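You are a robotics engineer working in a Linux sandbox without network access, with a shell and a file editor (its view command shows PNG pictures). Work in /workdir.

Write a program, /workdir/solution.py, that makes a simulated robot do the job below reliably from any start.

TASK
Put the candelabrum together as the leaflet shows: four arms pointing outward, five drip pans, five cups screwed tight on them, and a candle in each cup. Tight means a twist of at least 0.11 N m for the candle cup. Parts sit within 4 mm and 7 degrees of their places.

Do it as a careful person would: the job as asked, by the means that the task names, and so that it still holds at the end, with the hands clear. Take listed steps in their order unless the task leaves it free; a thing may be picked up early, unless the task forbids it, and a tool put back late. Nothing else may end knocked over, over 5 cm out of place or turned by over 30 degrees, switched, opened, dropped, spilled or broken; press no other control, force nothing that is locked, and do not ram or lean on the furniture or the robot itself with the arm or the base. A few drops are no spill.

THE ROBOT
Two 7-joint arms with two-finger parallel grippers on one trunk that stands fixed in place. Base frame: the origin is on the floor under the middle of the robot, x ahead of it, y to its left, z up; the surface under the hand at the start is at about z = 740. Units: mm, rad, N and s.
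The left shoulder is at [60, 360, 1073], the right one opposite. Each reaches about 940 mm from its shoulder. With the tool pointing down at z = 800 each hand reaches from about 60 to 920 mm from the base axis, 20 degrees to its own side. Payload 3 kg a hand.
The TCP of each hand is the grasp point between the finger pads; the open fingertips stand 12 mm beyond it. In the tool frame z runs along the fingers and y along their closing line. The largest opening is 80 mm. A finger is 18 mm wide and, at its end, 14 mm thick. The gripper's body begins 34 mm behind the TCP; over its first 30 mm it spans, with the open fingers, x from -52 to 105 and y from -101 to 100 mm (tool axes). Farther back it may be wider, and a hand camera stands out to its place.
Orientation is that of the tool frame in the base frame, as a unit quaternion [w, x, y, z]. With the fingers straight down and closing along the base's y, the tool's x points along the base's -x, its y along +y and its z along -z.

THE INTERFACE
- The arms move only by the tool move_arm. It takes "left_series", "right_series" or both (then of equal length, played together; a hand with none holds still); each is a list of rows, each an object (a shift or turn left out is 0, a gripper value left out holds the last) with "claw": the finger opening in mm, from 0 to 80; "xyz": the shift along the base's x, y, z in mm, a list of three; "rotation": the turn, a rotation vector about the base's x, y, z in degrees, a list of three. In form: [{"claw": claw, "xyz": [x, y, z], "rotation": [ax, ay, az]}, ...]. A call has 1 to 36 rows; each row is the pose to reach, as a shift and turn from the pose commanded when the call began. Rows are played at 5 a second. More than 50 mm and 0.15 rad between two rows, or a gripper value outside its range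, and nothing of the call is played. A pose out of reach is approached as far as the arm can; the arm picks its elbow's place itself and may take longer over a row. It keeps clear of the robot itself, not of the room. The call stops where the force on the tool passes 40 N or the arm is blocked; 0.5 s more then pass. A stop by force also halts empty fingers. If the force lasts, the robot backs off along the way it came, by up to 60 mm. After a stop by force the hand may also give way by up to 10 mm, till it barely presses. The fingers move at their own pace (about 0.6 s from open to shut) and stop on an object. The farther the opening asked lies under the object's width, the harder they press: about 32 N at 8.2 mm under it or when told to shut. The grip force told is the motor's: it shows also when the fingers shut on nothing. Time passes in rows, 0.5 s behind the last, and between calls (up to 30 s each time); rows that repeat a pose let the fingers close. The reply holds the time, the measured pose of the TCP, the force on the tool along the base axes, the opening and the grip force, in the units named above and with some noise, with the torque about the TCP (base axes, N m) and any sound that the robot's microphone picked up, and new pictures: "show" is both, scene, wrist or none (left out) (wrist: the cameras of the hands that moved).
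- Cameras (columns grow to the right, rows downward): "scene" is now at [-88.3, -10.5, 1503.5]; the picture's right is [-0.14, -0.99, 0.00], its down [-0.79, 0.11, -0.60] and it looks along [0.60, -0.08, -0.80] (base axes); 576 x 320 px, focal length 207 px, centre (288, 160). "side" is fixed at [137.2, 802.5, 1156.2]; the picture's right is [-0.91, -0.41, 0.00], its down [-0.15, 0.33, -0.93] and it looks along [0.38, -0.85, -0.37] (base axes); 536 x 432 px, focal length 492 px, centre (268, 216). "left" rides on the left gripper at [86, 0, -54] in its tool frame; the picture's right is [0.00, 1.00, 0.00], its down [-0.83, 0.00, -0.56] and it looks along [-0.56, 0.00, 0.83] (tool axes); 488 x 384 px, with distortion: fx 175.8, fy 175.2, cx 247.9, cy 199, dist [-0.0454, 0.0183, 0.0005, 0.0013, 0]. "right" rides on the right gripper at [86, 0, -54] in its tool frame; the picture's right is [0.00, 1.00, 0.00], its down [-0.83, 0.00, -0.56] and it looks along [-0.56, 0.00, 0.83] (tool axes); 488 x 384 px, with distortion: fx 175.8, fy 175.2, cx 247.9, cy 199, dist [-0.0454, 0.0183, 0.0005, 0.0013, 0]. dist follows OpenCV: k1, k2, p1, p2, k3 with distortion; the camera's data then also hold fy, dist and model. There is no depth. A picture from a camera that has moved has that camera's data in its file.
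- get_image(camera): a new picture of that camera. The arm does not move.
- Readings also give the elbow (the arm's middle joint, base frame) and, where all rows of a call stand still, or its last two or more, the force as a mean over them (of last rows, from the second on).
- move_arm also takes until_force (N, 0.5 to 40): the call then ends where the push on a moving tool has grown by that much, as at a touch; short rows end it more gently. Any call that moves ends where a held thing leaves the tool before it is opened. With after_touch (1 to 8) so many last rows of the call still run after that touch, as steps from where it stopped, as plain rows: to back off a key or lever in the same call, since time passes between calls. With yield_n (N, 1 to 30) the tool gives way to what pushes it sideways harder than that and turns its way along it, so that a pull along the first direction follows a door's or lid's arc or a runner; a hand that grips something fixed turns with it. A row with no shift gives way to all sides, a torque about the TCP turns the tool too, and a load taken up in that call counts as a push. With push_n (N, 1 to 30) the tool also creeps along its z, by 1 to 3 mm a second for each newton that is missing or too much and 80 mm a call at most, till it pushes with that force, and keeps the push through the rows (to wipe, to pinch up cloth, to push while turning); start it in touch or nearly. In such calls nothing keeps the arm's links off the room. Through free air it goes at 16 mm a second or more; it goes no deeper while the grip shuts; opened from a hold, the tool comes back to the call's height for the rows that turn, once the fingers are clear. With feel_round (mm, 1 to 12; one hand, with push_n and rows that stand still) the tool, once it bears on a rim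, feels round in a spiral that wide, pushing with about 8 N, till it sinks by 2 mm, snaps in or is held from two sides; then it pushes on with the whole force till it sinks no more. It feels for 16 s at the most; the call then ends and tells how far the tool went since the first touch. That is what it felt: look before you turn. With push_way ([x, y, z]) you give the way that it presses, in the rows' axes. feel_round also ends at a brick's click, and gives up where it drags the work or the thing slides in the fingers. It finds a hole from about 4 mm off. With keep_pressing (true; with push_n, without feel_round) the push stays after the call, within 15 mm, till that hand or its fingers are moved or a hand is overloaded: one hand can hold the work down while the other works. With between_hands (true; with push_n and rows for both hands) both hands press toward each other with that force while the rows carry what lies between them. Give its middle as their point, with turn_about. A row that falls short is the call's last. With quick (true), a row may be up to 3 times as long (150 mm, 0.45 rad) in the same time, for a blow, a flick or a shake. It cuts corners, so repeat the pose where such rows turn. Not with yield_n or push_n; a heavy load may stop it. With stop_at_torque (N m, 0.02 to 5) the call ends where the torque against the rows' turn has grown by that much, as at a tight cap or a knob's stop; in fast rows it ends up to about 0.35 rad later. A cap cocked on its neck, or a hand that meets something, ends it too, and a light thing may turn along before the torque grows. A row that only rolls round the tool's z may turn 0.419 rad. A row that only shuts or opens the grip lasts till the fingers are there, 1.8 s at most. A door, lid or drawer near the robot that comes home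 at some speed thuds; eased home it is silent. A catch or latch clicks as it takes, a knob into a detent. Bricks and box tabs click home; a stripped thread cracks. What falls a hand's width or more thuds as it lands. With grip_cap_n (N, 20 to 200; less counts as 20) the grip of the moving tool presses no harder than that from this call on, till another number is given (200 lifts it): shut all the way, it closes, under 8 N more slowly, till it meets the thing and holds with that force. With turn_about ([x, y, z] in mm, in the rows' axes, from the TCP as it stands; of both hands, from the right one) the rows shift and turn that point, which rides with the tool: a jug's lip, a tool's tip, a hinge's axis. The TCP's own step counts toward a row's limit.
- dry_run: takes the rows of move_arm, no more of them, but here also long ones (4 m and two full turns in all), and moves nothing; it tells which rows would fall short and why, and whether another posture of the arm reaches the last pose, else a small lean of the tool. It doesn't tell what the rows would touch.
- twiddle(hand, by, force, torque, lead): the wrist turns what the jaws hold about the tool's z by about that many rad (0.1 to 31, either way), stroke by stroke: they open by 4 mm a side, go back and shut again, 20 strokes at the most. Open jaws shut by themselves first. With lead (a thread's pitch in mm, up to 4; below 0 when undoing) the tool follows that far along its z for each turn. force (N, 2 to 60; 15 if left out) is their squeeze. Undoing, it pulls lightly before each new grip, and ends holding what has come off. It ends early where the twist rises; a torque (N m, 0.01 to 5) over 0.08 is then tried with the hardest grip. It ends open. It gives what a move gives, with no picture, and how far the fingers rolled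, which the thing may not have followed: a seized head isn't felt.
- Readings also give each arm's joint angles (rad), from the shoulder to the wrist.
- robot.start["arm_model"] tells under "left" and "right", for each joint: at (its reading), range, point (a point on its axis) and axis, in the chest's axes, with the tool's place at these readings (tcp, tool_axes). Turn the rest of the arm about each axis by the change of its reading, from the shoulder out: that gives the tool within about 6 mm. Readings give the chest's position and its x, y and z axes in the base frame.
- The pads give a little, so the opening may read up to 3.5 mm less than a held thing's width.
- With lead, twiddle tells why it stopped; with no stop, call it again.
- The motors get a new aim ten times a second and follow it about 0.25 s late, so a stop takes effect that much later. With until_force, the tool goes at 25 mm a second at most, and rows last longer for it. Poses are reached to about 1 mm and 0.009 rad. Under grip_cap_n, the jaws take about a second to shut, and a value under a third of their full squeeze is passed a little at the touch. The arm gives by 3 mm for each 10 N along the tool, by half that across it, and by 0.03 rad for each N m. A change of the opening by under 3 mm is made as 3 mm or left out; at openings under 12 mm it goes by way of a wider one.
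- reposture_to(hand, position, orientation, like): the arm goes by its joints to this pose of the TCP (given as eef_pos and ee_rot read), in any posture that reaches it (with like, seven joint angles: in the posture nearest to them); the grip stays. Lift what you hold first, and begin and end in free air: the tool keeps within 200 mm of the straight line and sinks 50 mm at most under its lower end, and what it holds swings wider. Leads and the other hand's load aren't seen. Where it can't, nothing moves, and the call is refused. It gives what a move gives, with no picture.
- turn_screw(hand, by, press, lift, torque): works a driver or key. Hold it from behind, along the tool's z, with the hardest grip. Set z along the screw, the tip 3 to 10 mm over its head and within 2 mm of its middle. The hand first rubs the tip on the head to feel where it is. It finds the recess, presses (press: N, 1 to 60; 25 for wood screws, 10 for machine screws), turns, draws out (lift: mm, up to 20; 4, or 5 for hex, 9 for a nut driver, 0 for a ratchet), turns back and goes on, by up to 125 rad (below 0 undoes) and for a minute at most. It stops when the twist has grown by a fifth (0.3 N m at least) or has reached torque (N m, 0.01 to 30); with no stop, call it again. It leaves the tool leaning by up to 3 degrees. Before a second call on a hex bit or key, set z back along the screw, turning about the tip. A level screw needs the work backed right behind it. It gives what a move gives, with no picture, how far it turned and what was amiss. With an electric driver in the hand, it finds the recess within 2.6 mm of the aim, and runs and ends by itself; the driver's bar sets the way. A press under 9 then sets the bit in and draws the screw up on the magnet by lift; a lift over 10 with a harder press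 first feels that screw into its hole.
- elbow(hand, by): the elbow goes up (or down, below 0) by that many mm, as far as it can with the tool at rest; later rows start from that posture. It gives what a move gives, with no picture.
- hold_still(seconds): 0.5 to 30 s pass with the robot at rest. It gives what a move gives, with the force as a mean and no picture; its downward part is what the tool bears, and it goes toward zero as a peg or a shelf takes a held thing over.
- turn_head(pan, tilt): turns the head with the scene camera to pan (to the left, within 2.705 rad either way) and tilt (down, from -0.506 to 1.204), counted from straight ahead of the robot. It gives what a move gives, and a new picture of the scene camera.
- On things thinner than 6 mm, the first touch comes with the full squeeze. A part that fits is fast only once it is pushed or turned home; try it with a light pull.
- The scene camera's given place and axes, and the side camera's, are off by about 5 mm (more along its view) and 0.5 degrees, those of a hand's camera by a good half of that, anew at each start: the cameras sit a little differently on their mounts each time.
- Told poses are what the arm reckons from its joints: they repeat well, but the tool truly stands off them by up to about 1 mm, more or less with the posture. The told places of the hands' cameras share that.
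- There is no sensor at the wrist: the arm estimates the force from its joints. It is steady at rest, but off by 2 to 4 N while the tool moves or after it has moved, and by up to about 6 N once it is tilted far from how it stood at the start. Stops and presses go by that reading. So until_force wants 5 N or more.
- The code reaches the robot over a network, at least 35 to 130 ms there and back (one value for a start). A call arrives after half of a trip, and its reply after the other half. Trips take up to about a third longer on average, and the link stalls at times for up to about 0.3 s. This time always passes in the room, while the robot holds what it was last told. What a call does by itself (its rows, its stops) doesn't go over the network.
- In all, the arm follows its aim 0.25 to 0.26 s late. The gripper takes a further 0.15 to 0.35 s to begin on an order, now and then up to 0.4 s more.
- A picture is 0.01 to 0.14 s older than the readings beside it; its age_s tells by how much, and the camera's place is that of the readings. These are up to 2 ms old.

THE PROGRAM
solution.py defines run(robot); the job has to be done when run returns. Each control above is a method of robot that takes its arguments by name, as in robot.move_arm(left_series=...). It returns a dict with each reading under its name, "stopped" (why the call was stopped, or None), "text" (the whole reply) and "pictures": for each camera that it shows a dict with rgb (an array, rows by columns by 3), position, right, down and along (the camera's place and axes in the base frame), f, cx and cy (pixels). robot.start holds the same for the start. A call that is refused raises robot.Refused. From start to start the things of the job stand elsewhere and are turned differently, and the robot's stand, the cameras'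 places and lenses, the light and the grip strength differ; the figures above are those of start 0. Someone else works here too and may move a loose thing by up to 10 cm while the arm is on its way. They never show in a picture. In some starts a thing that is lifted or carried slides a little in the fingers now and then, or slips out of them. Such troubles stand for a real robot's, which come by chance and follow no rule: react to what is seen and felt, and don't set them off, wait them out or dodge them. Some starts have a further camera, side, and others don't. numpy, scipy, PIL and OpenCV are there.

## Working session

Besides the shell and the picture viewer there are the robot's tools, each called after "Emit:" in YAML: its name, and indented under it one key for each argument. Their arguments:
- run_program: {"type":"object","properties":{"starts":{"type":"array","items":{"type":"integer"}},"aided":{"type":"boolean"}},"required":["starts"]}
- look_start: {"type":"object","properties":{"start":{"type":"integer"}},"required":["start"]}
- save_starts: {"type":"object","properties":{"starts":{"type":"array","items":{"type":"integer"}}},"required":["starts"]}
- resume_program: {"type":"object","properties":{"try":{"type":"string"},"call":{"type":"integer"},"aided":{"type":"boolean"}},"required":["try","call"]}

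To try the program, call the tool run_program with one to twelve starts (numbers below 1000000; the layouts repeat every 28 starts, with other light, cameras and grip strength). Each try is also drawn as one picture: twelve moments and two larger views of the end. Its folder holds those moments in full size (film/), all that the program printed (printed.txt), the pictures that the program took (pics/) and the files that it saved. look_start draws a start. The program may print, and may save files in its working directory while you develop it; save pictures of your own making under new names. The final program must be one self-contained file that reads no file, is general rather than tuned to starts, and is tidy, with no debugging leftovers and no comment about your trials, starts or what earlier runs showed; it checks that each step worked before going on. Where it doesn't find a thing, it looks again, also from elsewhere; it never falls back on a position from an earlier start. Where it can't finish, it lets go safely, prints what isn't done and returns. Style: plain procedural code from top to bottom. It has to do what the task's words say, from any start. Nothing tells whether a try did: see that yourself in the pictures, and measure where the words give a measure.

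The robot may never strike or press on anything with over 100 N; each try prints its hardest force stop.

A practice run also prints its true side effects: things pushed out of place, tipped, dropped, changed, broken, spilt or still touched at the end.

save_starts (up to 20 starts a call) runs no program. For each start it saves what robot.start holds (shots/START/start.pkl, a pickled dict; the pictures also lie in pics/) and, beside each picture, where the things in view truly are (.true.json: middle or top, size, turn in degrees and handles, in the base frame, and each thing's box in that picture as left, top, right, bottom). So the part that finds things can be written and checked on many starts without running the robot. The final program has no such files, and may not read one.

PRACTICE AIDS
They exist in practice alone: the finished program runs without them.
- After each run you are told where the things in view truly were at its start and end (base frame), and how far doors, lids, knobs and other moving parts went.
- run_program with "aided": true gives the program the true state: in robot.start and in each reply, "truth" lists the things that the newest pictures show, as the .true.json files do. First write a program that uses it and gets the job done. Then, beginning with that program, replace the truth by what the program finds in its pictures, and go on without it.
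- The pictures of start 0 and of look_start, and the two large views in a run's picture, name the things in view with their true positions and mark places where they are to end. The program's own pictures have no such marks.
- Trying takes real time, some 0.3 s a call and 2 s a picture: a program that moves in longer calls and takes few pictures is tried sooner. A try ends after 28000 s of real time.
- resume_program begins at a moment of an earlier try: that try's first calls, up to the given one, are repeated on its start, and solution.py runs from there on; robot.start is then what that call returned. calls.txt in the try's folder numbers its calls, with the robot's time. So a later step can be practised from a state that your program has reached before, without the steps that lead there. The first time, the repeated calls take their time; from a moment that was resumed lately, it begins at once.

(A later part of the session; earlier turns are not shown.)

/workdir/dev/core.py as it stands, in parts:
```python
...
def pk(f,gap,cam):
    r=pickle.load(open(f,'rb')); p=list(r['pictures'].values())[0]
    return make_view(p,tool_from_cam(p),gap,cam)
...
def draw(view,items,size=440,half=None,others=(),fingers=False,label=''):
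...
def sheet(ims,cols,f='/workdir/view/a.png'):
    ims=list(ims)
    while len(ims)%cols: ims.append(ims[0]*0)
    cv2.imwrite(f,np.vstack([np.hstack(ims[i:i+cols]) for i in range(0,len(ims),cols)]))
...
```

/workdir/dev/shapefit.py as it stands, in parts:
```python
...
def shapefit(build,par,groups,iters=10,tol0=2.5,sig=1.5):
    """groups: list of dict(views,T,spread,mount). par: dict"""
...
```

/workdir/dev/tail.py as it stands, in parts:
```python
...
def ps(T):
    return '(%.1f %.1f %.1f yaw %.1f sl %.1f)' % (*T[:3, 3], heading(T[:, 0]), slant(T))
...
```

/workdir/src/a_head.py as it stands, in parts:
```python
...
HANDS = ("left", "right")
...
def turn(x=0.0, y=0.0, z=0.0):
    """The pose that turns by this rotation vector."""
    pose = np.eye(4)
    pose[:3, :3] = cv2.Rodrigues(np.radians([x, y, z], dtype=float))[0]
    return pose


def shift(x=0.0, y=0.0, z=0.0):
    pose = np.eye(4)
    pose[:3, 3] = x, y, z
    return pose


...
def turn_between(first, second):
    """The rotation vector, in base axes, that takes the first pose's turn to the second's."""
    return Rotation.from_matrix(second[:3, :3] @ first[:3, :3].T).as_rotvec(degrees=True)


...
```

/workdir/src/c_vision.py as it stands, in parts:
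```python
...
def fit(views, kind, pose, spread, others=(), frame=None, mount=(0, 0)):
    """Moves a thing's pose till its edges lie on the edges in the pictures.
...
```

Emit:
run_program:
  starts: [0,1,2,3,4,5]

```text
start 0: the program ran to its end; ended at 86 s after 40 calls; force stops 0; side effects: none; picture: runs/008_start0/film.png
truly, at the start (base frame, mm): candelabrum arm middle [551.0, 19.0, 761.0], turned 164.0 degrees; candelabrum arm middle [646.0, -182.0, 761.0], turned -19.0 degrees; candelabrum arm middle [349.0, 202.0, 766.0], turned -86.0 degrees; candelabrum arm middle [366.0, -260.0, 761.0], turned -87.0 degrees; drip pan middle [670.0, 209.0, 746.0], turned 144.0 degrees; short candle middle [330.0, -471.0, 790.0], turned -89.0 degrees; drip pan middle [394.0, 363.0, 746.0], turned -18.0 degrees; short candle middle [383.0, -469.0, 790.0], turned -89.0 degrees; drip pan middle [381.0, -150.0, 746.0], turned 98.0 degrees; short candle middle [436.0, -468.0, 790.0], turned -89.0 degrees; drip pan middle [513.0, 296.0, 746.0], turned 72.0 degrees; short candle middle [489.0, -467.0, 790.0], turned -89.0 degrees; drip pan middle [641.0, 97.0, 746.0], turned 6.0 degrees; short candle middle [542.0, -466.0, 790.0], turned -89.0 degrees; candle cup middle [296.0, -116.0, 756.0], turned -146.0 degrees; candle cup middle [615.0, -356.0, 756.0], turned 118.0 degrees
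truly, at the end (base frame, mm): candelabrum arm middle [551.0, 19.0, 761.0], turned 164.0 degrees; candelabrum arm middle [646.0, -182.0, 761.0], turned -19.0 degrees; candelabrum arm middle [349.0, 202.0, 766.0], turned -86.0 degrees; candelabrum arm middle [366.0, -260.0, 761.0], turned -87.0 degrees; drip pan middle [670.0, 209.0, 746.0], turned 144.0 degrees; short candle middle [330.0, -471.0, 790.0], turned -89.0 degrees; drip pan middle [394.0, 363.0, 746.0], turned -18.0 degrees; short candle middle [383.0, -469.0, 790.0], turned -89.0 degrees; drip pan middle [381.0, -150.0, 746.0], turned 98.0 degrees; short candle middle [436.0, -468.0, 790.0], turned -89.0 degrees; drip pan middle [513.0, 296.0, 746.0], turned 72.0 degrees; short candle middle [489.0, -467.0, 790.0], turned -89.0 degrees; drip pan middle [641.0, 97.0, 746.0], turned 6.0 degrees; short candle middle [542.0, -466.0, 790.0], turned -89.0 degrees; candle cup middle [296.0, -116.0, 756.0], turned -146.0 degrees; candle cup middle [615.0, -356.0, 756.0], turned 118.0 degrees
9 [0.115, 0.295, 0.403, 2.161, -0.169, 0.714, -0.691]
[29 66] cal right (495.6 -98.5 910.0 yaw 121 tilt -15 lean 0) 425 [0.152, 0.168, 0.443, 2.334, -0.51, 0.74, -1.126]
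[30 68] cal right (495.6 -98.5 1020.0 yaw 121 tilt -15 lean 0) 448 [0.143, -0.051, 0.468, 2.265, -0.293, 0.96, -1.325]
[31 69] cal right (449.3 -21.3 910.0 yaw 121 tilt 0 lean 0) 430 [0.197, 0.178, 0.515, 2.335, -0.148, 0.656, -1.29]
[32 72] cal right (505.3 -100.9 910.0 yaw 166 tilt -30 lean 0) 363 [0.201, 0.117, 0.325, 2.459, -1.168, 0.421, -1.326]
[33 74] cal right (495.6 -98.5 910.0 yaw -149 tilt -15 lean 0) 370 [-0.14, 0.108, 0.649, 2.538, -0.208, 0.262, -2.991]
[36 81] 11 {'stopped': None, 'text': 'right hand would fall short: row 11 (row 11: joint 7 at its end (1 is at the shoulder); short by 0.0 mm and 0.122 rad; another posture of the arm reaches the last pose)', 'right hand would fall short': 'row 11 (row 11: joint 7 at its end (1 is at the shoulder); short by 0.0 mm and 0.122 rad; another posture of the arm reaches the last pose)', 'pictures': {}}
[37 81] 6 {'stopped': None, 'text': 'right hand would fall short: row 3 (row 3: joint 1 at its end (1 is at the shoulder); short by 48.0 mm and 0.017 rad; another posture of the arm reaches the last pose)', 'right hand would fall short': 'row 3 (row 3: joint 1 at its end (1 is at the shoulder); short by 48.0 mm and 0.017 rad; another posture of the arm reaches the last pose)', 'pictures': {}}
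[38 81] 3 {'stopped': None, 'text': 'right hand would fall short: row 2, 3 (row 2: joint 2, 4 at its end (1 is at the shoulder); short by 130.0 mm and 0.192 rad; another posture of the arm reaches the last pose)', 'right hand would fall short': 'row 2, 3 (row 2: joint 2, 4 at its end (1 is at the shoulder); short by 130.0 mm and 0.192 rad; another posture of the arm reaches the last pose)', 'pictures': {}}
[39 85]    off aim right [-67.2 -20.9  -6. ] [-0.23  2.75 -0.23] (880.0 -400.0 1100.0 yaw -180.0 sl 180.0)
[39 85] None (812.8 -420.9 1094.0 yaw -0 tilt -3 lean -0) ['chest position: [0.2, 0.2, 1073.0]', 'chest axes: [[1.0, 0.0002, 0.0], [-0.0002, 1.0, -0.0001], [0.0, 0.0001, 1.0]]', 'head pan, tilt: [-0.138, 0.923]']
[40 86]    off aim right [-53.9 -16.5  -4.6] [0.23 2.06 0.11] (700.0 -400.0 1100.0 yaw -180.0 sl 180.0)
[40 86] None (646.1 -416.5 1095.4 yaw 0 tilt -2 lean 0) ['chest position: [0.5, 0.1, 1073.0]', 'chest axes: [[1.0, -0.0001, -0.0003], [0.0001, 1.0, 0.0], [0.0003, 0.0, 1.0]]', 'head pan, tilt: [-0.138, 0.923]']
[40 86] END cpu 2

start 1: the program ran to its end; ended at 87 s after 37 calls; force stops 0; side effects: none; picture: runs/008_start1/film.png
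truly, at the start (base frame, mm): candelabrum arm middle [420.0, -278.0, 761.0], turned -44.0 degrees; candelabrum arm middle [570.0, -315.0, 761.0], turned 18.0 degrees; candelabrum arm middle [436.0, 140.0, 761.0], turned 21.0 degrees; candelabrum arm middle [764.0, -107.0, 761.0], turned 141.0 degrees; drip pan middle [471.0, -98.0, 746.0], turned 170.0 degrees; short candle middle [479.0, -502.0, 790.0], turned -86.0 degrees; drip pan middle [510.0, 260.0, 746.0], turned 61.0 degrees; short candle middle [531.0, -498.0, 790.0], turned -86.0 degrees; drip pan middle [698.0, 192.0, 746.0], turned -106.0 degrees; short candle middle [584.0, -495.0, 790.0], turned -86.0 degrees; drip pan middle [791.0, 92.0, 746.0], turned 88.0 degrees; short candle middle [637.0, -491.0, 790.0], turned -86.0 degrees; drip pan middle [690.0, 302.0, 746.0], turned -136.0 degrees; short candle middle [690.0, -487.0, 790.0], turned -86.0 degrees; candle cup middle [607.0, -630.0, 756.0], turned 55.0 degrees; candle cup middle [488.0, -165.0, 756.0], turned 34.0 degrees
truly, at the end (base frame, mm): candelabrum arm middle [420.0, -278.0, 761.0], turned -44.0 degrees; candelabrum arm middle [570.0, -315.0, 761.0], turned 18.0 degrees; candelabrum arm middle [436.0, 140.0, 761.0], turned 21.0 degrees; candelabrum arm middle [764.0, -107.0, 761.0], turned 141.0 degrees; drip pan middle [471.0, -98.0, 746.0], turned 170.0 degrees; short candle middle [479.0, -502.0, 790.0], turned -86.0 degrees; drip pan middle [510.0, 260.0, 746.0], turned 61.0 degrees; short candle middle [531.0, -498.0, 790.0], turned -86.0 degrees; drip pan middle [698.0, 192.0, 746.0], turned -106.0 degrees; short candle middle [584.0, -495.0, 790.0], turned -86.0 degrees; drip pan middle [791.0, 92.0, 746.0], turned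 88.0 degrees; short candle middle [637.0, -491.0, 790.0], turned -86.0 degrees; drip pan middle [690.0, 302.0, 746.0], turned -136.0 degrees; short candle middle [690.0, -487.0, 790.0], turned -86.0 degrees; candle cup middle [607.0, -630.0, 756.0], turned 55.0 degrees; candle cup middle [488.0, -165.0, 756.0], turned 34.0 degrees
 546 [0.028, 0.469, 0.358, 1.887, -0.218, 0.826, -0.667]
[26 66] cal right (593.4 -145.3 910.0 yaw 112 tilt -15 lean 0) 491 [0.052, 0.337, 0.398, 2.091, -0.539, 0.826, -1.141]
[27 68] cal right (593.4 -145.3 1020.0 yaw 112 tilt -15 lean 0) 511 [0.024, 0.159, 0.443, 2.023, -0.382, 1.03, -1.286]
[28 69] cal right (559.8 -61.8 910.0 yaw 112 tilt 0 lean 0) 496 [0.056, 0.358, 0.496, 2.087, -0.246, 0.756, -1.246]
[29 72] cal right (602.6 -149.2 910.0 yaw 157 tilt -30 lean 0) 430 [0.099, 0.274, 0.29, 2.243, -1.093, 0.489, -1.424]
[30 75] cal right (593.4 -145.3 910.0 yaw -158 tilt -15 lean 0) 437 [-0.36, 0.321, 0.703, 2.293, -0.503, 0.374, -2.78]
[33 82] 11 {'stopped': None, 'text': 'right hand would fall short: row 11 (row 11: joint 7 at its end (1 is at the shoulder); short by 0.0 mm and 0.122 rad; another posture of the arm reaches the last pose)', 'right hand would fall short': 'row 11 (row 11: joint 7 at its end (1 is at the shoulder); short by 0.0 mm and 0.122 rad; another posture of the arm reaches the last pose)', 'pictures': {}}
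[34 82] 6 {'stopped': None, 'text': 'right hand would fall short: row 3 (row 3: joint 1 at its end (1 is at the shoulder); short by 49.0 mm and 0.035 rad; another posture of the arm reaches the last pose)', 'right hand would fall short': 'row 3 (row 3: joint 1 at its end (1 is at the shoulder); short by 49.0 mm and 0.035 rad; another posture of the arm reaches the last pose)', 'pictures': {}}
[35 82] 3 {'stopped': None, 'text': 'right hand would fall short: row 2, 3 (row 2: joint 2, 4 at its end (1 is at the shoulder); short by 130.0 mm and 0.192 rad; another posture of the arm reaches the last pose)', 'right hand would fall short': 'row 2, 3 (row 2: joint 2, 4 at its end (1 is at the shoulder); short by 130.0 mm and 0.192 rad; another posture of the arm reaches the last pose)', 'pictures': {}}
[36 85]    off aim right [-68.7 -21.   -5.8] [ 0.23  2.75 -0.11] (880.0 -400.0 1100.0 yaw 180.0 sl 180.0)
[36 85] None (811.3 -421.0 1094.2 yaw -0 tilt -3 lean 0) ['chest position: [-0.1, 0.2, 1072.9]', 'chest axes: [[1.0, 0.0001, 0.0], [-0.0001, 1.0, 0.0], [0.0, 0.0, 1.0]]', 'head pan, tilt: [-0.136, 0.85]']
[37 87]    off aim right [-55.1 -17.5  -4.5] [-0.11  2.18  0.  ] (700.0 -400.0 1100.0 yaw 180.0 sl 180.0)
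[37 87] None (644.9 -417.5 1095.5 yaw 0 tilt -2 lean -0) ['chest position: [-0.3, 0.2, 1072.9]', 'chest axes: [[1.0, -0.0001, 0.0001], [0.0001, 1.0, 0.0], [-0.0001, 0.0, 1.0]]', 'head pan, tilt: [-0.136, 0.85]']
[37 87] END cpu 2

start 2: the program ran to its end; ended at 83 s after 36 calls; force stops 0; side effects: none; picture: runs/008_start2/film.png
truly, at the start (base frame, mm): candelabrum arm middle [540.0, -110.0, 761.0], turned -96.0 degrees; candelabrum arm middle [580.0, 154.0, 769.0], turned 68.0 degrees; candelabrum arm middle [516.0, 194.0, 766.0], turned -80.0 degrees; candelabrum arm middle [791.0, 219.0, 761.0], turned 12.0 degrees; drip pan middle [445.0, 214.0, 746.0], turned -3.0 degrees; short candle middle [561.0, -497.0, 790.0], turned -84.0 degrees; drip pan middle [534.0, 354.0, 746.0], turned -79.0 degrees; short candle middle [613.0, -492.0, 790.0], turned -84.0 degrees; drip pan middle [868.0, 299.0, 746.0], turned 137.0 degrees; short candle middle [666.0, -487.0, 790.0], turned -84.0 degrees; drip pan middle [779.0, 96.0, 746.0], turned 21.0 degrees; short candle middle [719.0, -482.0, 790.0], turned -84.0 degrees; drip pan middle [473.0, -20.0, 746.0], turned -140.0 degrees; short candle middle [772.0, -477.0, 790.0], turned -84.0 degrees; candle cup middle [570.0, -247.0, 756.0], turned -20.0 degrees; candle cup middle [660.0, -280.0, 756.0], turned 31.0 degrees
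truly, at the end (base frame, mm): candelabrum arm middle [540.0, -110.0, 761.0], turned -96.0 degrees; candelabrum arm middle [580.0, 154.0, 769.0], turned 68.0 degrees; candelabrum arm middle [516.0, 194.0, 766.0], turned -80.0 degrees; candelabrum arm middle [791.0, 219.0, 761.0], turned 12.0 degrees; drip pan middle [445.0, 214.0, 746.0], turned -3.0 degrees; short candle middle [561.0, -497.0, 790.0], turned -84.0 degrees; drip pan middle [534.0, 354.0, 746.0], turned -79.0 degrees; short candle middle [613.0, -492.0, 790.0], turned -84.0 degrees; drip pan middle [868.0, 299.0, 746.0], turned 137.0 degrees; short candle middle [666.0, -487.0, 790.0], turned -84.0 degrees; drip pan middle [779.0, 96.0, 746.0], turned 21.0 degrees; short candle middle [719.0, -482.0, 790.0], turned -84.0 degrees; drip pan middle [473.0, -20.0, 746.0], turned -140.0 degrees; short candle middle [772.0, -477.0, 790.0], turned -84.0 degrees; candle cup middle [570.0, -247.0, 756.0], turned -20.0 degrees; candle cup middle [660.0, -280.0, 756.0], turned 31.0 degrees
ht (703.9 -88.0 910.0 yaw 69 tilt 0 lean 0) 613 [0.18, 0.649, 0.269, 1.574, -0.201, 0.941, -0.691]
[25 62] cal right (646.5 -98.2 910.0 yaw 114 tilt -15 lean 0) 558 [0.204, 0.506, 0.302, 1.813, -0.518, 0.927, -1.185]
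[26 63] cal right (646.5 -98.2 1020.0 yaw 114 tilt -15 lean 0) 576 [0.182, 0.358, 0.344, 1.742, -0.422, 1.121, -1.285]
[27 65] cal right (609.8 -16.0 910.0 yaw 114 tilt 0 lean 0) 562 [0.182, 0.525, 0.417, 1.817, -0.274, 0.853, -1.257]
[28 67] cal right (655.8 -101.8 910.0 yaw 159 tilt -30 lean 0) 496 [0.22, 0.428, 0.225, 2.014, -1.002, 0.539, -1.531]
[29 70] cal right (646.5 -98.2 910.0 yaw -156 tilt -15 lean 0) 504 [-0.23, 0.499, 0.654, 2.035, -0.585, 0.497, -2.751]
[32 77] 11 {'stopped': None, 'text': 'right hand would fall short: row 11 (row 11: joint 7 at its end (1 is at the shoulder); short by 0.0 mm and 0.122 rad; another posture of the arm reaches the last pose)', 'right hand would fall short': 'row 11 (row 11: joint 7 at its end (1 is at the shoulder); short by 0.0 mm and 0.122 rad; another posture of the arm reaches the last pose)', 'pictures': {}}
[33 77] 6 {'stopped': None, 'text': 'right hand would fall short: row 3 (row 3: the arm is stretched; short by 48.0 mm and 0.035 rad; another posture of the arm reaches the last pose)', 'right hand would fall short': 'row 3 (row 3: the arm is stretched; short by 48.0 mm and 0.035 rad; another posture of the arm reaches the last pose)', 'pictures': {}}
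[34 77] 3 {'stopped': None, 'text': 'right hand would fall short: row 2, 3 (row 2: joint 2, 4 at its end (1 is at the shoulder); short by 130.0 mm and 0.192 rad; another posture of the arm reaches the last pose)', 'right hand would fall short': 'row 2, 3 (row 2: joint 2, 4 at its end (1 is at the shoulder); short by 130.0 mm and 0.192 rad; another posture of the arm reaches the last pose)', 'pictures': {}}
[35 80]    off aim right [-63.5 -19.4  -4.7] [-0.11  2.64 -0.  ] (880.0 -400.0 1100.0 yaw 180.0 sl 180.0)
[35 80] None (816.5 -419.4 1095.3 yaw 0 tilt -3 lean -0) ['chest position: [-0.1, -0.2, 1073.2]', 'chest axes: [[1.0, 0.0002, 0.0001], [-0.0002, 1.0, 0.0], [-0.0001, 0.0, 1.0]]', 'head pan, tilt: [-0.157, 0.862]']
[36 83]    off aim right [-50.  -14.5  -4.9] [0.11 2.29 0.  ] (700.0 -400.0 1100.0 yaw 180.0 sl 180.0)
[36 83] None (650.0 -414.5 1095.1 yaw -0 tilt -2 lean 0) ['chest position: [-0.1, -0.2, 1073.2]', 'chest axes: [[1.0, 0.0, 0.0001], [0.0, 1.0, 0.0], [-0.0001, 0.0, 1.0]]', 'head pan, tilt: [-0.157, 0.862]']
[36 83] END cpu 2

start 3: the program ran to its end; ended at 88 s after 40 calls; force stops 0; side effects: none; picture: runs/008_start3/film.png
truly, at the start (base frame, mm): candelabrum arm middle [544.0, 322.0, 761.0], turned 139.0 degrees; candelabrum arm middle [430.0, -283.0, 761.0], turned -122.0 degrees; candelabrum arm middle [464.0, 262.0, 761.0], turned 90.0 degrees; candelabrum arm middle [355.0, -88.0, 761.0], turned 106.0 degrees; drip pan middle [608.0, 228.0, 746.0], turned -17.0 degrees; short candle middle [343.0, -475.0, 790.0], turned -86.0 degrees; drip pan middle [595.0, 89.0, 746.0], turned 9.0 degrees; short candle middle [396.0, -471.0, 790.0], turned -86.0 degrees; drip pan middle [445.0, 9.0, 746.0], turned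 154.0 degrees; short candle middle [449.0, -468.0, 790.0], turned -86.0 degrees; drip pan middle [635.0, 18.0, 746.0], turned -87.0 degrees; short candle middle [502.0, -464.0, 790.0], turned -86.0 degrees; drip pan middle [619.0, -209.0, 746.0], turned 8.0 degrees; short candle middle [555.0, -461.0, 790.0], turned -86.0 degrees; candle cup middle [579.0, -281.0, 756.0], turned 117.0 degrees; candle cup middle [664.0, -273.0, 756.0], turned -171.0 degrees
truly, at the end (base frame, mm): candelabrum arm middle [544.0, 322.0, 761.0], turned 139.0 degrees; candelabrum arm middle [430.0, -283.0, 761.0], turned -122.0 degrees; candelabrum arm middle [464.0, 262.0, 761.0], turned 90.0 degrees; candelabrum arm middle [355.0, -88.0, 761.0], turned 106.0 degrees; drip pan middle [608.0, 228.0, 746.0], turned -17.0 degrees; short candle middle [343.0, -475.0, 790.0], turned -86.0 degrees; drip pan middle [595.0, 89.0, 746.0], turned 9.0 degrees; short candle middle [396.0, -471.0, 790.0], turned -86.0 degrees; drip pan middle [445.0, 9.0, 746.0], turned 154.0 degrees; short candle middle [449.0, -468.0, 790.0], turned -86.0 degrees; drip pan middle [635.0, 18.0, 746.0], turned -87.0 degrees; short candle middle [502.0, -464.0, 790.0], turned -86.0 degrees; drip pan middle [619.0, -209.0, 746.0], turned 8.0 degrees; short candle middle [555.0, -461.0, 790.0], turned -86.0 degrees; candle cup middle [579.0, -281.0, 756.0], turned 117.0 degrees; candle cup middle [664.0, -273.0, 756.0], turned -171.0 degrees
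288, 0.401, 2.171, -0.171, 0.714, -0.693]
[29 68] cal right (492.9 -101.2 910.0 yaw 121 tilt -15 lean 0) 421 [0.148, 0.155, 0.442, 2.347, -0.503, 0.73, -1.129]
[30 69] cal right (492.9 -101.2 1020.0 yaw 121 tilt -15 lean 0) 445 [0.145, -0.063, 0.464, 2.279, -0.284, 0.955, -1.33]
[31 71] cal right (446.7 -23.9 910.0 yaw 121 tilt 0 lean 0) 427 [0.201, 0.168, 0.511, 2.347, -0.14, 0.653, -1.293]
[32 74] cal right (502.6 -103.6 910.0 yaw 166 tilt -30 lean 0) 359 [0.199, 0.108, 0.325, 2.47, -1.173, 0.421, -1.321]
[33 76] cal right (492.9 -101.2 910.0 yaw -149 tilt -15 lean 0) 366 [-0.113, 0.094, 0.625, 2.552, -0.194, 0.253, -3.002]
[36 83] 11 {'stopped': None, 'text': 'right hand would fall short: row 11 (row 11: joint 7 at its end (1 is at the shoulder); short by 0.0 mm and 0.122 rad; another posture of the arm reaches the last pose)', 'right hand would fall short': 'row 11 (row 11: joint 7 at its end (1 is at the shoulder); short by 0.0 mm and 0.122 rad; another posture of the arm reaches the last pose)', 'pictures': {}}
[37 83] 6 {'stopped': None, 'text': 'right hand would fall short: row 3 (row 3: joint 1 at its end (1 is at the shoulder); short by 48.0 mm and 0.017 rad; another posture of the arm reaches the last pose)', 'right hand would fall short': 'row 3 (row 3: joint 1 at its end (1 is at the shoulder); short by 48.0 mm and 0.017 rad; another posture of the arm reaches the last pose)', 'pictures': {}}
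[38 83] 3 {'stopped': None, 'text': 'right hand would fall short: row 2, 3 (row 2: joint 2, 4 at its end (1 is at the shoulder); short by 130.0 mm and 0.192 rad; another posture of the arm reaches the last pose)', 'right hand would fall short': 'row 2, 3 (row 2: joint 2, 4 at its end (1 is at the shoulder); short by 130.0 mm and 0.192 rad; another posture of the arm reaches the last pose)', 'pictures': {}}
[39 86]    off aim right [-67.7 -20.7  -5.8] [ 0.11  2.75 -0.11] (880.0 -400.0 1100.0 yaw 180.0 sl 180.0)
[39 86] None (812.3 -420.7 1094.2 yaw -0 tilt -3 lean 0) ['chest position: [-0.1, -0.2, 1073.0]', 'chest axes: [[1.0, 0.0001, 0.0], [-0.0001, 1.0, 0.0001], [0.0, -0.0001, 1.0]]', 'head pan, tilt: [-0.141, 0.904]']
[40 88]    off aim right [-54.5 -17.2  -4.1] [0.   2.18 0.  ] (700.0 -400.0 1100.0 yaw 180.0 sl 180.0)
[40 88] None (645.5 -417.2 1095.9 yaw 0 tilt -2 lean 0) ['chest position: [-0.3, -0.0, 1073.0]', 'chest axes: [[1.0, -0.0001, 0.0001], [0.0001, 1.0, -0.0001], [-0.0001, 0.0001, 1.0]]', 'head pan, tilt: [-0.141, 0.904]']
[40 88] END cpu 2

start 4: the program ran to its end; ended at 91 s after 40 calls; force stops 0; side effects: none; picture: runs/008_start4/film.png
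truly, at the start (base frame, mm): candelabrum arm middle [496.0, -312.0, 761.0], turned -101.0 degrees; candelabrum arm middle [435.0, -74.0, 761.0], turned -103.0 degrees; candelabrum arm middle [567.0, 300.0, 761.0], turned -3.0 degrees; candelabrum arm middle [353.0, 16.0, 761.0], turned -80.0 degrees; drip pan middle [423.0, 227.0, 746.0], turned -130.0 degrees; short candle middle [362.0, -552.0, 790.0], turned -80.0 degrees; drip pan middle [680.0, 273.0, 746.0], turned -175.0 degrees; short candle middle [414.0, -543.0, 790.0], turned -80.0 degrees; drip pan middle [541.0, 227.0, 746.0], turned -22.0 degrees; short candle middle [466.0, -533.0, 790.0], turned -80.0 degrees; drip pan middle [698.0, 106.0, 746.0], turned -142.0 degrees; short candle middle [518.0, -524.0, 790.0], turned -80.0 degrees; drip pan middle [608.0, 90.0, 746.0], turned -88.0 degrees; short candle middle [570.0, -514.0, 790.0], turned -80.0 degrees; candle cup middle [607.0, -51.0, 756.0], turned -126.0 degrees; candle cup middle [599.0, -276.0, 756.0], turned -37.0 degrees
truly, at the end (base frame, mm): candelabrum arm middle [496.0, -312.0, 761.0], turned -101.0 degrees; candelabrum arm middle [435.0, -74.0, 761.0], turned -103.0 degrees; candelabrum arm middle [567.0, 300.0, 761.0], turned -3.0 degrees; candelabrum arm middle [353.0, 16.0, 761.0], turned -80.0 degrees; drip pan middle [423.0, 227.0, 746.0], turned -130.0 degrees; short candle middle [362.0, -552.0, 790.0], turned -80.0 degrees; drip pan middle [680.0, 273.0, 746.0], turned -175.0 degrees; short candle middle [414.0, -543.0, 790.0], turned -80.0 degrees; drip pan middle [541.0, 227.0, 746.0], turned -22.0 degrees; short candle middle [466.0, -533.0, 790.0], turned -80.0 degrees; drip pan middle [698.0, 106.0, 746.0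], turned -142.0 degrees; short candle middle [518.0, -524.0, 790.0], turned -80.0 degrees; drip pan middle [608.0, 90.0, 746.0], turned -88.0 degrees; short candle middle [570.0, -514.0, 790.0], turned -80.0 degrees; candle cup middle [607.0, -51.0, 756.0], turned -126.0 degrees; candle cup middle [599.0, -276.0, 756.0], turned -37.0 degrees
9 -143.6 910.0 yaw 68 tilt 0 lean 0) 497 [0.066, 0.337, 0.321, 2.084, -0.159, 0.745, -0.703]
[29 69] cal right (544.4 -152.8 910.0 yaw 113 tilt -15 lean 0) 443 [0.099, 0.208, 0.358, 2.271, -0.496, 0.752, -1.147]
[30 71] cal right (544.4 -152.8 1020.0 yaw 113 tilt -15 lean 0) 466 [0.087, 0.007, 0.389, 2.203, -0.316, 0.976, -1.316]
[31 72] cal right (509.0 -70.1 910.0 yaw 113 tilt 0 lean 0) 449 [0.129, 0.222, 0.442, 2.271, -0.157, 0.677, -1.288]
[32 75] cal right (553.6 -156.6 910.0 yaw 158 tilt -30 lean 0) 382 [0.152, 0.159, 0.243, 2.4, -1.136, 0.433, -1.354]
[33 78] cal right (544.4 -152.8 910.0 yaw -157 tilt -15 lean 0) 388 [-0.251, 0.161, 0.618, 2.475, -0.293, 0.281, -2.927]
[36 85] 11 {'stopped': None, 'text': 'right hand would fall short: row 11 (row 11: joint 7 at its end (1 is at the shoulder); short by 0.0 mm and 0.122 rad; another posture of the arm reaches the last pose)', 'right hand would fall short': 'row 11 (row 11: joint 7 at its end (1 is at the shoulder); short by 0.0 mm and 0.122 rad; another posture of the arm reaches the last pose)', 'pictures': {}}
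[37 85] 6 {'stopped': None, 'text': 'right hand would fall short: row 3 (row 3: the arm is stretched; short by 49.0 mm and 0.035 rad; another posture of the arm reaches the last pose)', 'right hand would fall short': 'row 3 (row 3: the arm is stretched; short by 49.0 mm and 0.035 rad; another posture of the arm reaches the last pose)', 'pictures': {}}
[38 85] 3 {'stopped': None, 'text': 'right hand would fall short: row 2, 3 (row 2: joint 2, 4 at its end (1 is at the shoulder); short by 130.0 mm and 0.192 rad; another posture of the arm reaches the last pose)', 'right hand would fall short': 'row 2, 3 (row 2: joint 2, 4 at its end (1 is at the shoulder); short by 130.0 mm and 0.192 rad; another posture of the arm reaches the last pose)', 'pictures': {}}
[39 88]    off aim right [-63.8 -19.7  -6. ] [-0.23  2.64 -0.11] (880.0 -400.0 1100.0 yaw 180.0 sl 180.0)
[39 88] None (816.2 -419.7 1094.0 yaw -0 tilt -3 lean -0) ['chest position: [0.1, -0.2, 1073.0]', 'chest axes: [[1.0, 0.0001, 0.0], [-0.0001, 1.0, 0.0], [0.0, 0.0, 1.0]]', 'head pan, tilt: [-0.211, 0.902]']
[40 91]    off aim right [-50.  -16.2  -4.5] [ 0.    2.29 -0.11] (700.0 -400.0 1100.0 yaw 180.0 sl 180.0)
[40 91] None (650.0 -416.2 1095.5 yaw -0 tilt -2 lean -0) ['chest position: [0.1, -0.2, 1073.0]', 'chest axes: [[1.0, -0.0001, -0.0001], [0.0001, 1.0, 0.0], [0.0001, 0.0, 1.0]]', 'head pan, tilt: [-0.211, 0.902]']
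[40 91] END cpu 2

start 5: the program ran to its end; ended at 87 s after 37 calls; force stops 0; side effects: none; picture: runs/008_start5/film.png
truly, at the start (base frame, mm): candelabrum arm middle [787.0, 83.0, 761.0], turned 71.0 degrees; candelabrum arm middle [731.0, 20.0, 761.0], turned -90.0 degrees; candelabrum arm middle [560.0, 323.0, 761.0], turned -172.0 degrees; candelabrum arm middle [442.0, -29.0, 761.0], turned -29.0 degrees; drip pan middle [568.0, 191.0, 746.0], turned -68.0 degrees; short candle middle [403.0, -551.0, 790.0], turned -87.0 degrees; drip pan middle [675.0, 22.0, 746.0], turned -6.0 degrees; short candle middle [456.0, -548.0, 790.0], turned -87.0 degrees; drip pan middle [477.0, -140.0, 746.0], turned 83.0 degrees; short candle middle [509.0, -545.0, 790.0], turned -87.0 degrees; drip pan middle [442.0, 289.0, 746.0], turned 139.0 degrees; short candle middle [562.0, -542.0, 790.0], turned -87.0 degrees; drip pan middle [693.0, 156.0, 746.0], turned -121.0 degrees; short candle middle [615.0, -539.0, 790.0], turned -87.0 degrees; candle cup middle [590.0, -405.0, 756.0], turned 30.0 degrees; candle cup middle [428.0, -434.0, 756.0], turned -56.0 degrees
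truly, at the end (base frame, mm): candelabrum arm middle [787.0, 83.0, 761.0], turned 71.0 degrees; candelabrum arm middle [731.0, 20.0, 761.0], turned -90.0 degrees; candelabrum arm middle [560.0, 323.0, 761.0], turned -172.0 degrees; candelabrum arm middle [442.0, -29.0, 761.0], turned -29.0 degrees; drip pan middle [568.0, 191.0, 746.0], turned -68.0 degrees; short candle middle [403.0, -551.0, 790.0], turned -87.0 degrees; drip pan middle [675.0, 22.0, 746.0], turned -6.0 degrees; short candle middle [456.0, -548.0, 790.0], turned -87.0 degrees; drip pan middle [477.0, -140.0, 746.0], turned 83.0 degrees; short candle middle [509.0, -545.0, 790.0], turned -87.0 degrees; drip pan middle [442.0, 289.0, 746.0], turned 139.0 degrees; short candle middle [562.0, -542.0, 790.0], turned -87.0 degrees; drip pan middle [693.0, 156.0, 746.0], turned -121.0 degrees; short candle middle [615.0, -539.0, 790.0], turned -87.0 degrees; candle cup middle [590.0, -405.0, 756.0], turned 30.0 degrees; candle cup middle [428.0, -434.0, 756.0], turned -56.0 degrees
6, 0.468, 0.353, 1.892, -0.215, 0.819, -0.667]
[26 66] cal right (594.4 -149.9 910.0 yaw 111 tilt -15 lean 0) 490 [0.051, 0.332, 0.391, 2.094, -0.539, 0.824, -1.138]
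[27 67] cal right (594.4 -149.9 1020.0 yaw 111 tilt -15 lean 0) 511 [0.023, 0.155, 0.436, 2.028, -0.382, 1.025, -1.281]
[28 69] cal right (561.5 -66.1 910.0 yaw 111 tilt 0 lean 0) 495 [0.052, 0.353, 0.489, 2.094, -0.241, 0.749, -1.248]
[29 72] cal right (603.6 -153.9 910.0 yaw 156 tilt -30 lean 0) 429 [0.098, 0.271, 0.281, 2.25, -1.101, 0.48, -1.414]
[30 74] cal right (594.4 -149.9 910.0 yaw -159 tilt -15 lean 0) 436 [-0.353, 0.316, 0.691, 2.293, -0.503, 0.379, -2.779]
[33 81] 11 {'stopped': None, 'text': 'right hand would fall short: row 11 (row 11: joint 7 at its end (1 is at the shoulder); short by 0.0 mm and 0.122 rad; another posture of the arm reaches the last pose)', 'right hand would fall short': 'row 11 (row 11: joint 7 at its end (1 is at the shoulder); short by 0.0 mm and 0.122 rad; another posture of the arm reaches the last pose)', 'pictures': {}}
[34 81] 6 {'stopped': None, 'text': 'right hand would fall short: row 3 (row 3: joint 1 at its end (1 is at the shoulder); short by 48.0 mm and 0.017 rad; another posture of the arm reaches the last pose)', 'right hand would fall short': 'row 3 (row 3: joint 1 at its end (1 is at the shoulder); short by 48.0 mm and 0.017 rad; another posture of the arm reaches the last pose)', 'pictures': {}}
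[35 81] 3 {'stopped': None, 'text': 'right hand would fall short: row 2, 3 (row 2: joint 2, 4 at its end (1 is at the shoulder); short by 130.0 mm and 0.192 rad; another posture of the arm reaches the last pose)', 'right hand would fall short': 'row 2, 3 (row 2: joint 2, 4 at its end (1 is at the shoulder); short by 130.0 mm and 0.192 rad; another posture of the arm reaches the last pose)', 'pictures': {}}
[36 85]    off aim right [-67.4 -21.4  -6.3] [ 0.23  2.86 -0.23] (880.0 -400.0 1100.0 yaw -180.0 sl 180.0)
[36 85] None (812.6 -421.4 1093.7 yaw -0 tilt -3 lean 0) ['chest position: [0.1, -0.0, 1072.9]', 'chest axes: [[1.0, 0.0001, 0.0], [-0.0001, 1.0, 0.0], [0.0, 0.0, 1.0]]', 'head pan, tilt: [-0.131, 0.855]']
[37 87]    off aim right [-54.2 -17.2  -4.8] [0.11 2.18 0.  ] (700.0 -400.0 1100.0 yaw -180.0 sl 180.0)
[37 87] None (645.8 -417.2 1095.2 yaw -0 tilt -2 lean 0) ['chest position: [0.2, -0.1, 1072.9]', 'chest axes: [[1.0, -0.0001, -0.0001], [0.0001, 1.0, 0.0001], [0.0001, -0.0001, 1.0]]', 'head pan, tilt: [-0.131, 0.855]']
[37 87] END cpu 2
```

```bash
cd /workdir && grep -h "off aim" runs/008_start*/printed.txt | grep -v "1100.0" | head; grep -h " cal " runs/008_start1/printed.txt | cut -c1-150 | head -11; cat > dev/a.py <<'E'
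exec(open('/workdir/dev/shapefit.py').read())
import re
GAMMA=float(sys.argv[1])
groups=[]
for s in range(4):
    d=f'runs/008_start{s}'; txt=open(d+'/printed.txt').read()
    f=[float(x) for x in re.search(r'foot\((\S+) (\S+) (\S+) yaw (\S+)',txt).groups()]
    for h in HANDS:
        cam={'error':np.eye(4)}
        V=[pk(d+'/v%03d.pkl'%int(n),60,cam) for n in re.findall(r'\[(\d+) \d+\] cal '+h,txt)]
        T=shift(*f[:3])@turn(z=f[3])
        t=time.time(); T,met=fit(V,'foot',T,[3,3,0,0,0,3],mount=(2.5,.3))
        groups.append(dict(views=V,T=T,spread=[2,2,.4,.05,.05,2],mount=(2,.3)))
        print(s,h,len(V),ps(T),'%.2f'%met,cam['error'][:3,3],turn_between(np.eye(4),cam['error']),'%.1f'%(time.time()-t))
par=dict(R=62,h0=7,bh=31,b0=60,b1=81.5,so=21,sh=5,seat=123,cr=8,kr=10.5,k0=105,k1=109,ballr=13,ba0=36,ba1=46,stud=12)
sh=shapefit(foot,par,groups,iters=6,tol0=1.5)
g=groups[1]; sheet([draw(v,[(sh,g['T'])],400) for v in g['views']],4,f'view/a{sys.argv[1]}.png')
E
(OMP_NUM_THREADS=1 python3 dev/a.py 1.0 > /tmp/1.txt & OMP_NUM_THREADS=1 python3 dev/a.py 2.2 > /tmp/2.txt; wait; cat /tmp/1.txt; tail -9 /tmp/2.txt)
```

```text
[18 46]    off aim left [ 1.5 -0.4 -0.6] [-0.    0.04 -0.  ] (400.0 450.0 1060.0 yaw 180.0 sl 160.0)
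[11 28] cal left (593.4 -145.3 910.0 yaw 137 tilt -15 lean 0) 596 [0.183, 0.777, 0.689, 1.621, -0.7, 0.714, -2.744]
[12 30] cal left (593.4 -145.3 1020.0 yaw 137 tilt -15 lean 0) 609 [0.126, 0.641, 0.796, 1.567, -0.578, 0.894, -2.822]
[13 32] cal left (564.8 -196.1 910.0 yaw -178 tilt 0 lean 0) 664 [0.454, 0.909, 0.579, 1.236, -0.501, 1.136, -2.054]
[14 35] cal left (593.4 -145.3 910.0 yaw -133 tilt -15 lean 0) 650 [0.571, 0.799, 0.34, 1.335, -0.56, 1.121, -1.244]
[15 36] cal left (593.4 -145.3 920.0 yaw -133 tilt 15 lean 0) 651 [0.291, 0.84, 0.579, 1.353, -0.187, 1.058, -1.531]
[16 39] cal left (544.2 -176.6 910.0 yaw -88 tilt 0 lean 0) 636 [0.588, 0.738, 0.326, 1.438, -0.258, 1.007, -0.569]
[17 41] cal left (593.4 -145.3 910.0 yaw -43 tilt -15 lean 0) 706 [0.675, 1.018, 0.166, 0.867, -0.133, 1.525, 0.045]
[18 45] cal left (593.4 -145.3 910.0 yaw 47 tilt -15 lean 0) 650 [0.675, 0.766, 0.037, 1.353, 0.269, 1.052, 1.377]
[20 53] cal right (593.4 -145.3 910.0 yaw -68 tilt -15 lean 0) 491 [0.222, 0.311, 0.11, 2.107, 0.337, 0.771, 1.265]
[21 55] cal right (593.4 -145.3 1020.0 yaw -68 tilt -15 lean 0) 511 [0.222, 0.147, 0.098, 2.021, 0.29, 1.012, 1.346]
[22 57] cal right (640.6 -111.0 910.0 yaw -23 tilt 0 lean 0) 546 [0.286, 0.447, 0.129, 1.89, -0.079, 0.81, 0.859]
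0 left 11 (494.63 -100.80 740.00 yaw 45.0 slant 0.0) 0.60 [4.98 2.72 3.5 ] [0.24 0.14 0.06] 0.6
0 right 11 (494.84 -100.46 740.00 yaw 45.1 slant 0.0) 0.56 [-0.97 -0.82  2.77] [0.17 0.18 0.03] 0.5
1 left 8 (595.49 -149.88 740.00 yaw 45.1 slant 0.0) 0.67 [-0.46  3.57 -0.97] [0.13 0.32 0.28] 0.4
1 right 11 (595.49 -150.49 740.00 yaw 45.0 slant 0.0) 0.67 [-5.45  2.27  0.59] [ 0.16  0.16 -0.04] 0.6
2 left 7 (645.00 -100.04 740.00 yaw 45.0 slant 0.0) 0.60 [ 1.47  1.75 -1.38] [-0.12  0.22 -0.36] 0.4
2 right 11 (645.22 -100.06 740.00 yaw 45.2 slant 0.0) 0.58 [-1.97 -1.65 -0.99] [ 0.22  0.11 -0.03] 0.6
3 left 11 (494.96 -100.14 740.00 yaw 45.0 slant 0.0) 0.68 [ 1.54  2.31 -0.59] [-0.13  0.22  0.17] 0.5
3 right 11 (494.44 -99.79 740.00 yaw 45.0 slant 0.0) 0.65 [ 0.27  1.44 -1.83] [0.12 0.09 0.14] 0.5
{'R': 61.49, 'h0': 8.11, 'bh': 30.94, 'b0': 61.78, 'b1': 81.0, 'so': 21.03, 'sh': 5.02, 'seat': 121.45, 'cr': 8.2, 'kr': 10.53, 'k0': 104.91, 'k1': 106.18, 'ballr': 13.0, 'ba0': 36.0, 'ba1': 46.0, 'stud': 11.68} [0.67 0.63 0.74 0.74 0.66 0.64 0.74 0.74]
(494.73 -100.93 741.53 yaw 44.9 slant 0.1) [5.01 2.45 3.35] [0.06 0.12 0.06]
(494.98 -100.54 740.83 yaw 45.1 slant 0.1) [-0.97 -1.44  3.11] [-0.03  0.18  0.  ]
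(595.51 -150.05 739.76 yaw 45.1 slant 0.1) [-0.54  2.23  0.26] [-0.15  0.34  0.32]
(595.69 -150.51 740.70 yaw 45.0 slant 0.1) [-5.42  1.5   0.99] [-0.06  0.16 -0.05]
(644.98 -100.21 740.64 yaw 45.0 slant 0.1) [ 1.41  0.91 -0.77] [-0.36  0.24 -0.35]
(645.38 -100.06 741.48 yaw 45.2 slant 0.2) [-1.87 -1.9  -1.17] [ 0.06  0.09 -0.04]
(495.10 -100.27 740.73 yaw 45.0 slant 0.1) [ 1.48  1.62 -0.21] [-0.33  0.24  0.2 ]
(494.58 -99.85 739.78 yaw 45.1 slant 0.1) [ 0.27  0.23 -0.81] [-0.13  0.08  0.11]
{'R': 61.06, 'h0': 8.33, 'bh': 30.88, 'b0': 60.82, 'b1': 80.93, 'so': 21.03, 'sh': 5.3, 'seat': 121.52, 'cr': 8.42, 'kr': 10.71, 'k0': 105.1, 'k1': 105.86, 'ballr': 13.0, 'ba0': 36.0, 'ba1': 46.0, 'stud': 11.5} [0.76 0.74 0.8  0.81 0.75 0.75 0.81 0.81]
(494.75 -100.96 741.52 yaw 45.0 slant 0.1) [4.97 2.45 3.38] [0.08 0.13 0.05]
(494.95 -100.59 740.86 yaw 45.0 slant 0.1) [-0.97 -1.44  3.1 ] [-0.01  0.18 -0.01]
(595.52 -150.05 739.80 yaw 45.1 slant 0.1) [-0.54  2.1   0.33] [-0.19  0.34  0.31]
(595.64 -150.51 740.74 yaw 45.0 slant 0.1) [-5.43  1.36  1.  ] [-0.1   0.16 -0.03]
(645.06 -100.22 740.74 yaw 45.0 slant 0.1) [ 1.48  0.89 -0.95] [-0.37  0.22 -0.36]
(645.36 -100.10 741.46 yaw 45.1 slant 0.1) [-1.9  -1.93 -1.15] [ 0.07  0.09 -0.03]
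(495.11 -100.29 740.80 yaw 45.0 slant 0.1) [ 1.51  1.52 -0.16] [-0.37  0.23  0.2 ]
(494.56 -99.87 739.96 yaw 45.0 slant 0.1) [ 0.25  0.16 -0.85] [-0.16  0.09  0.12]
```

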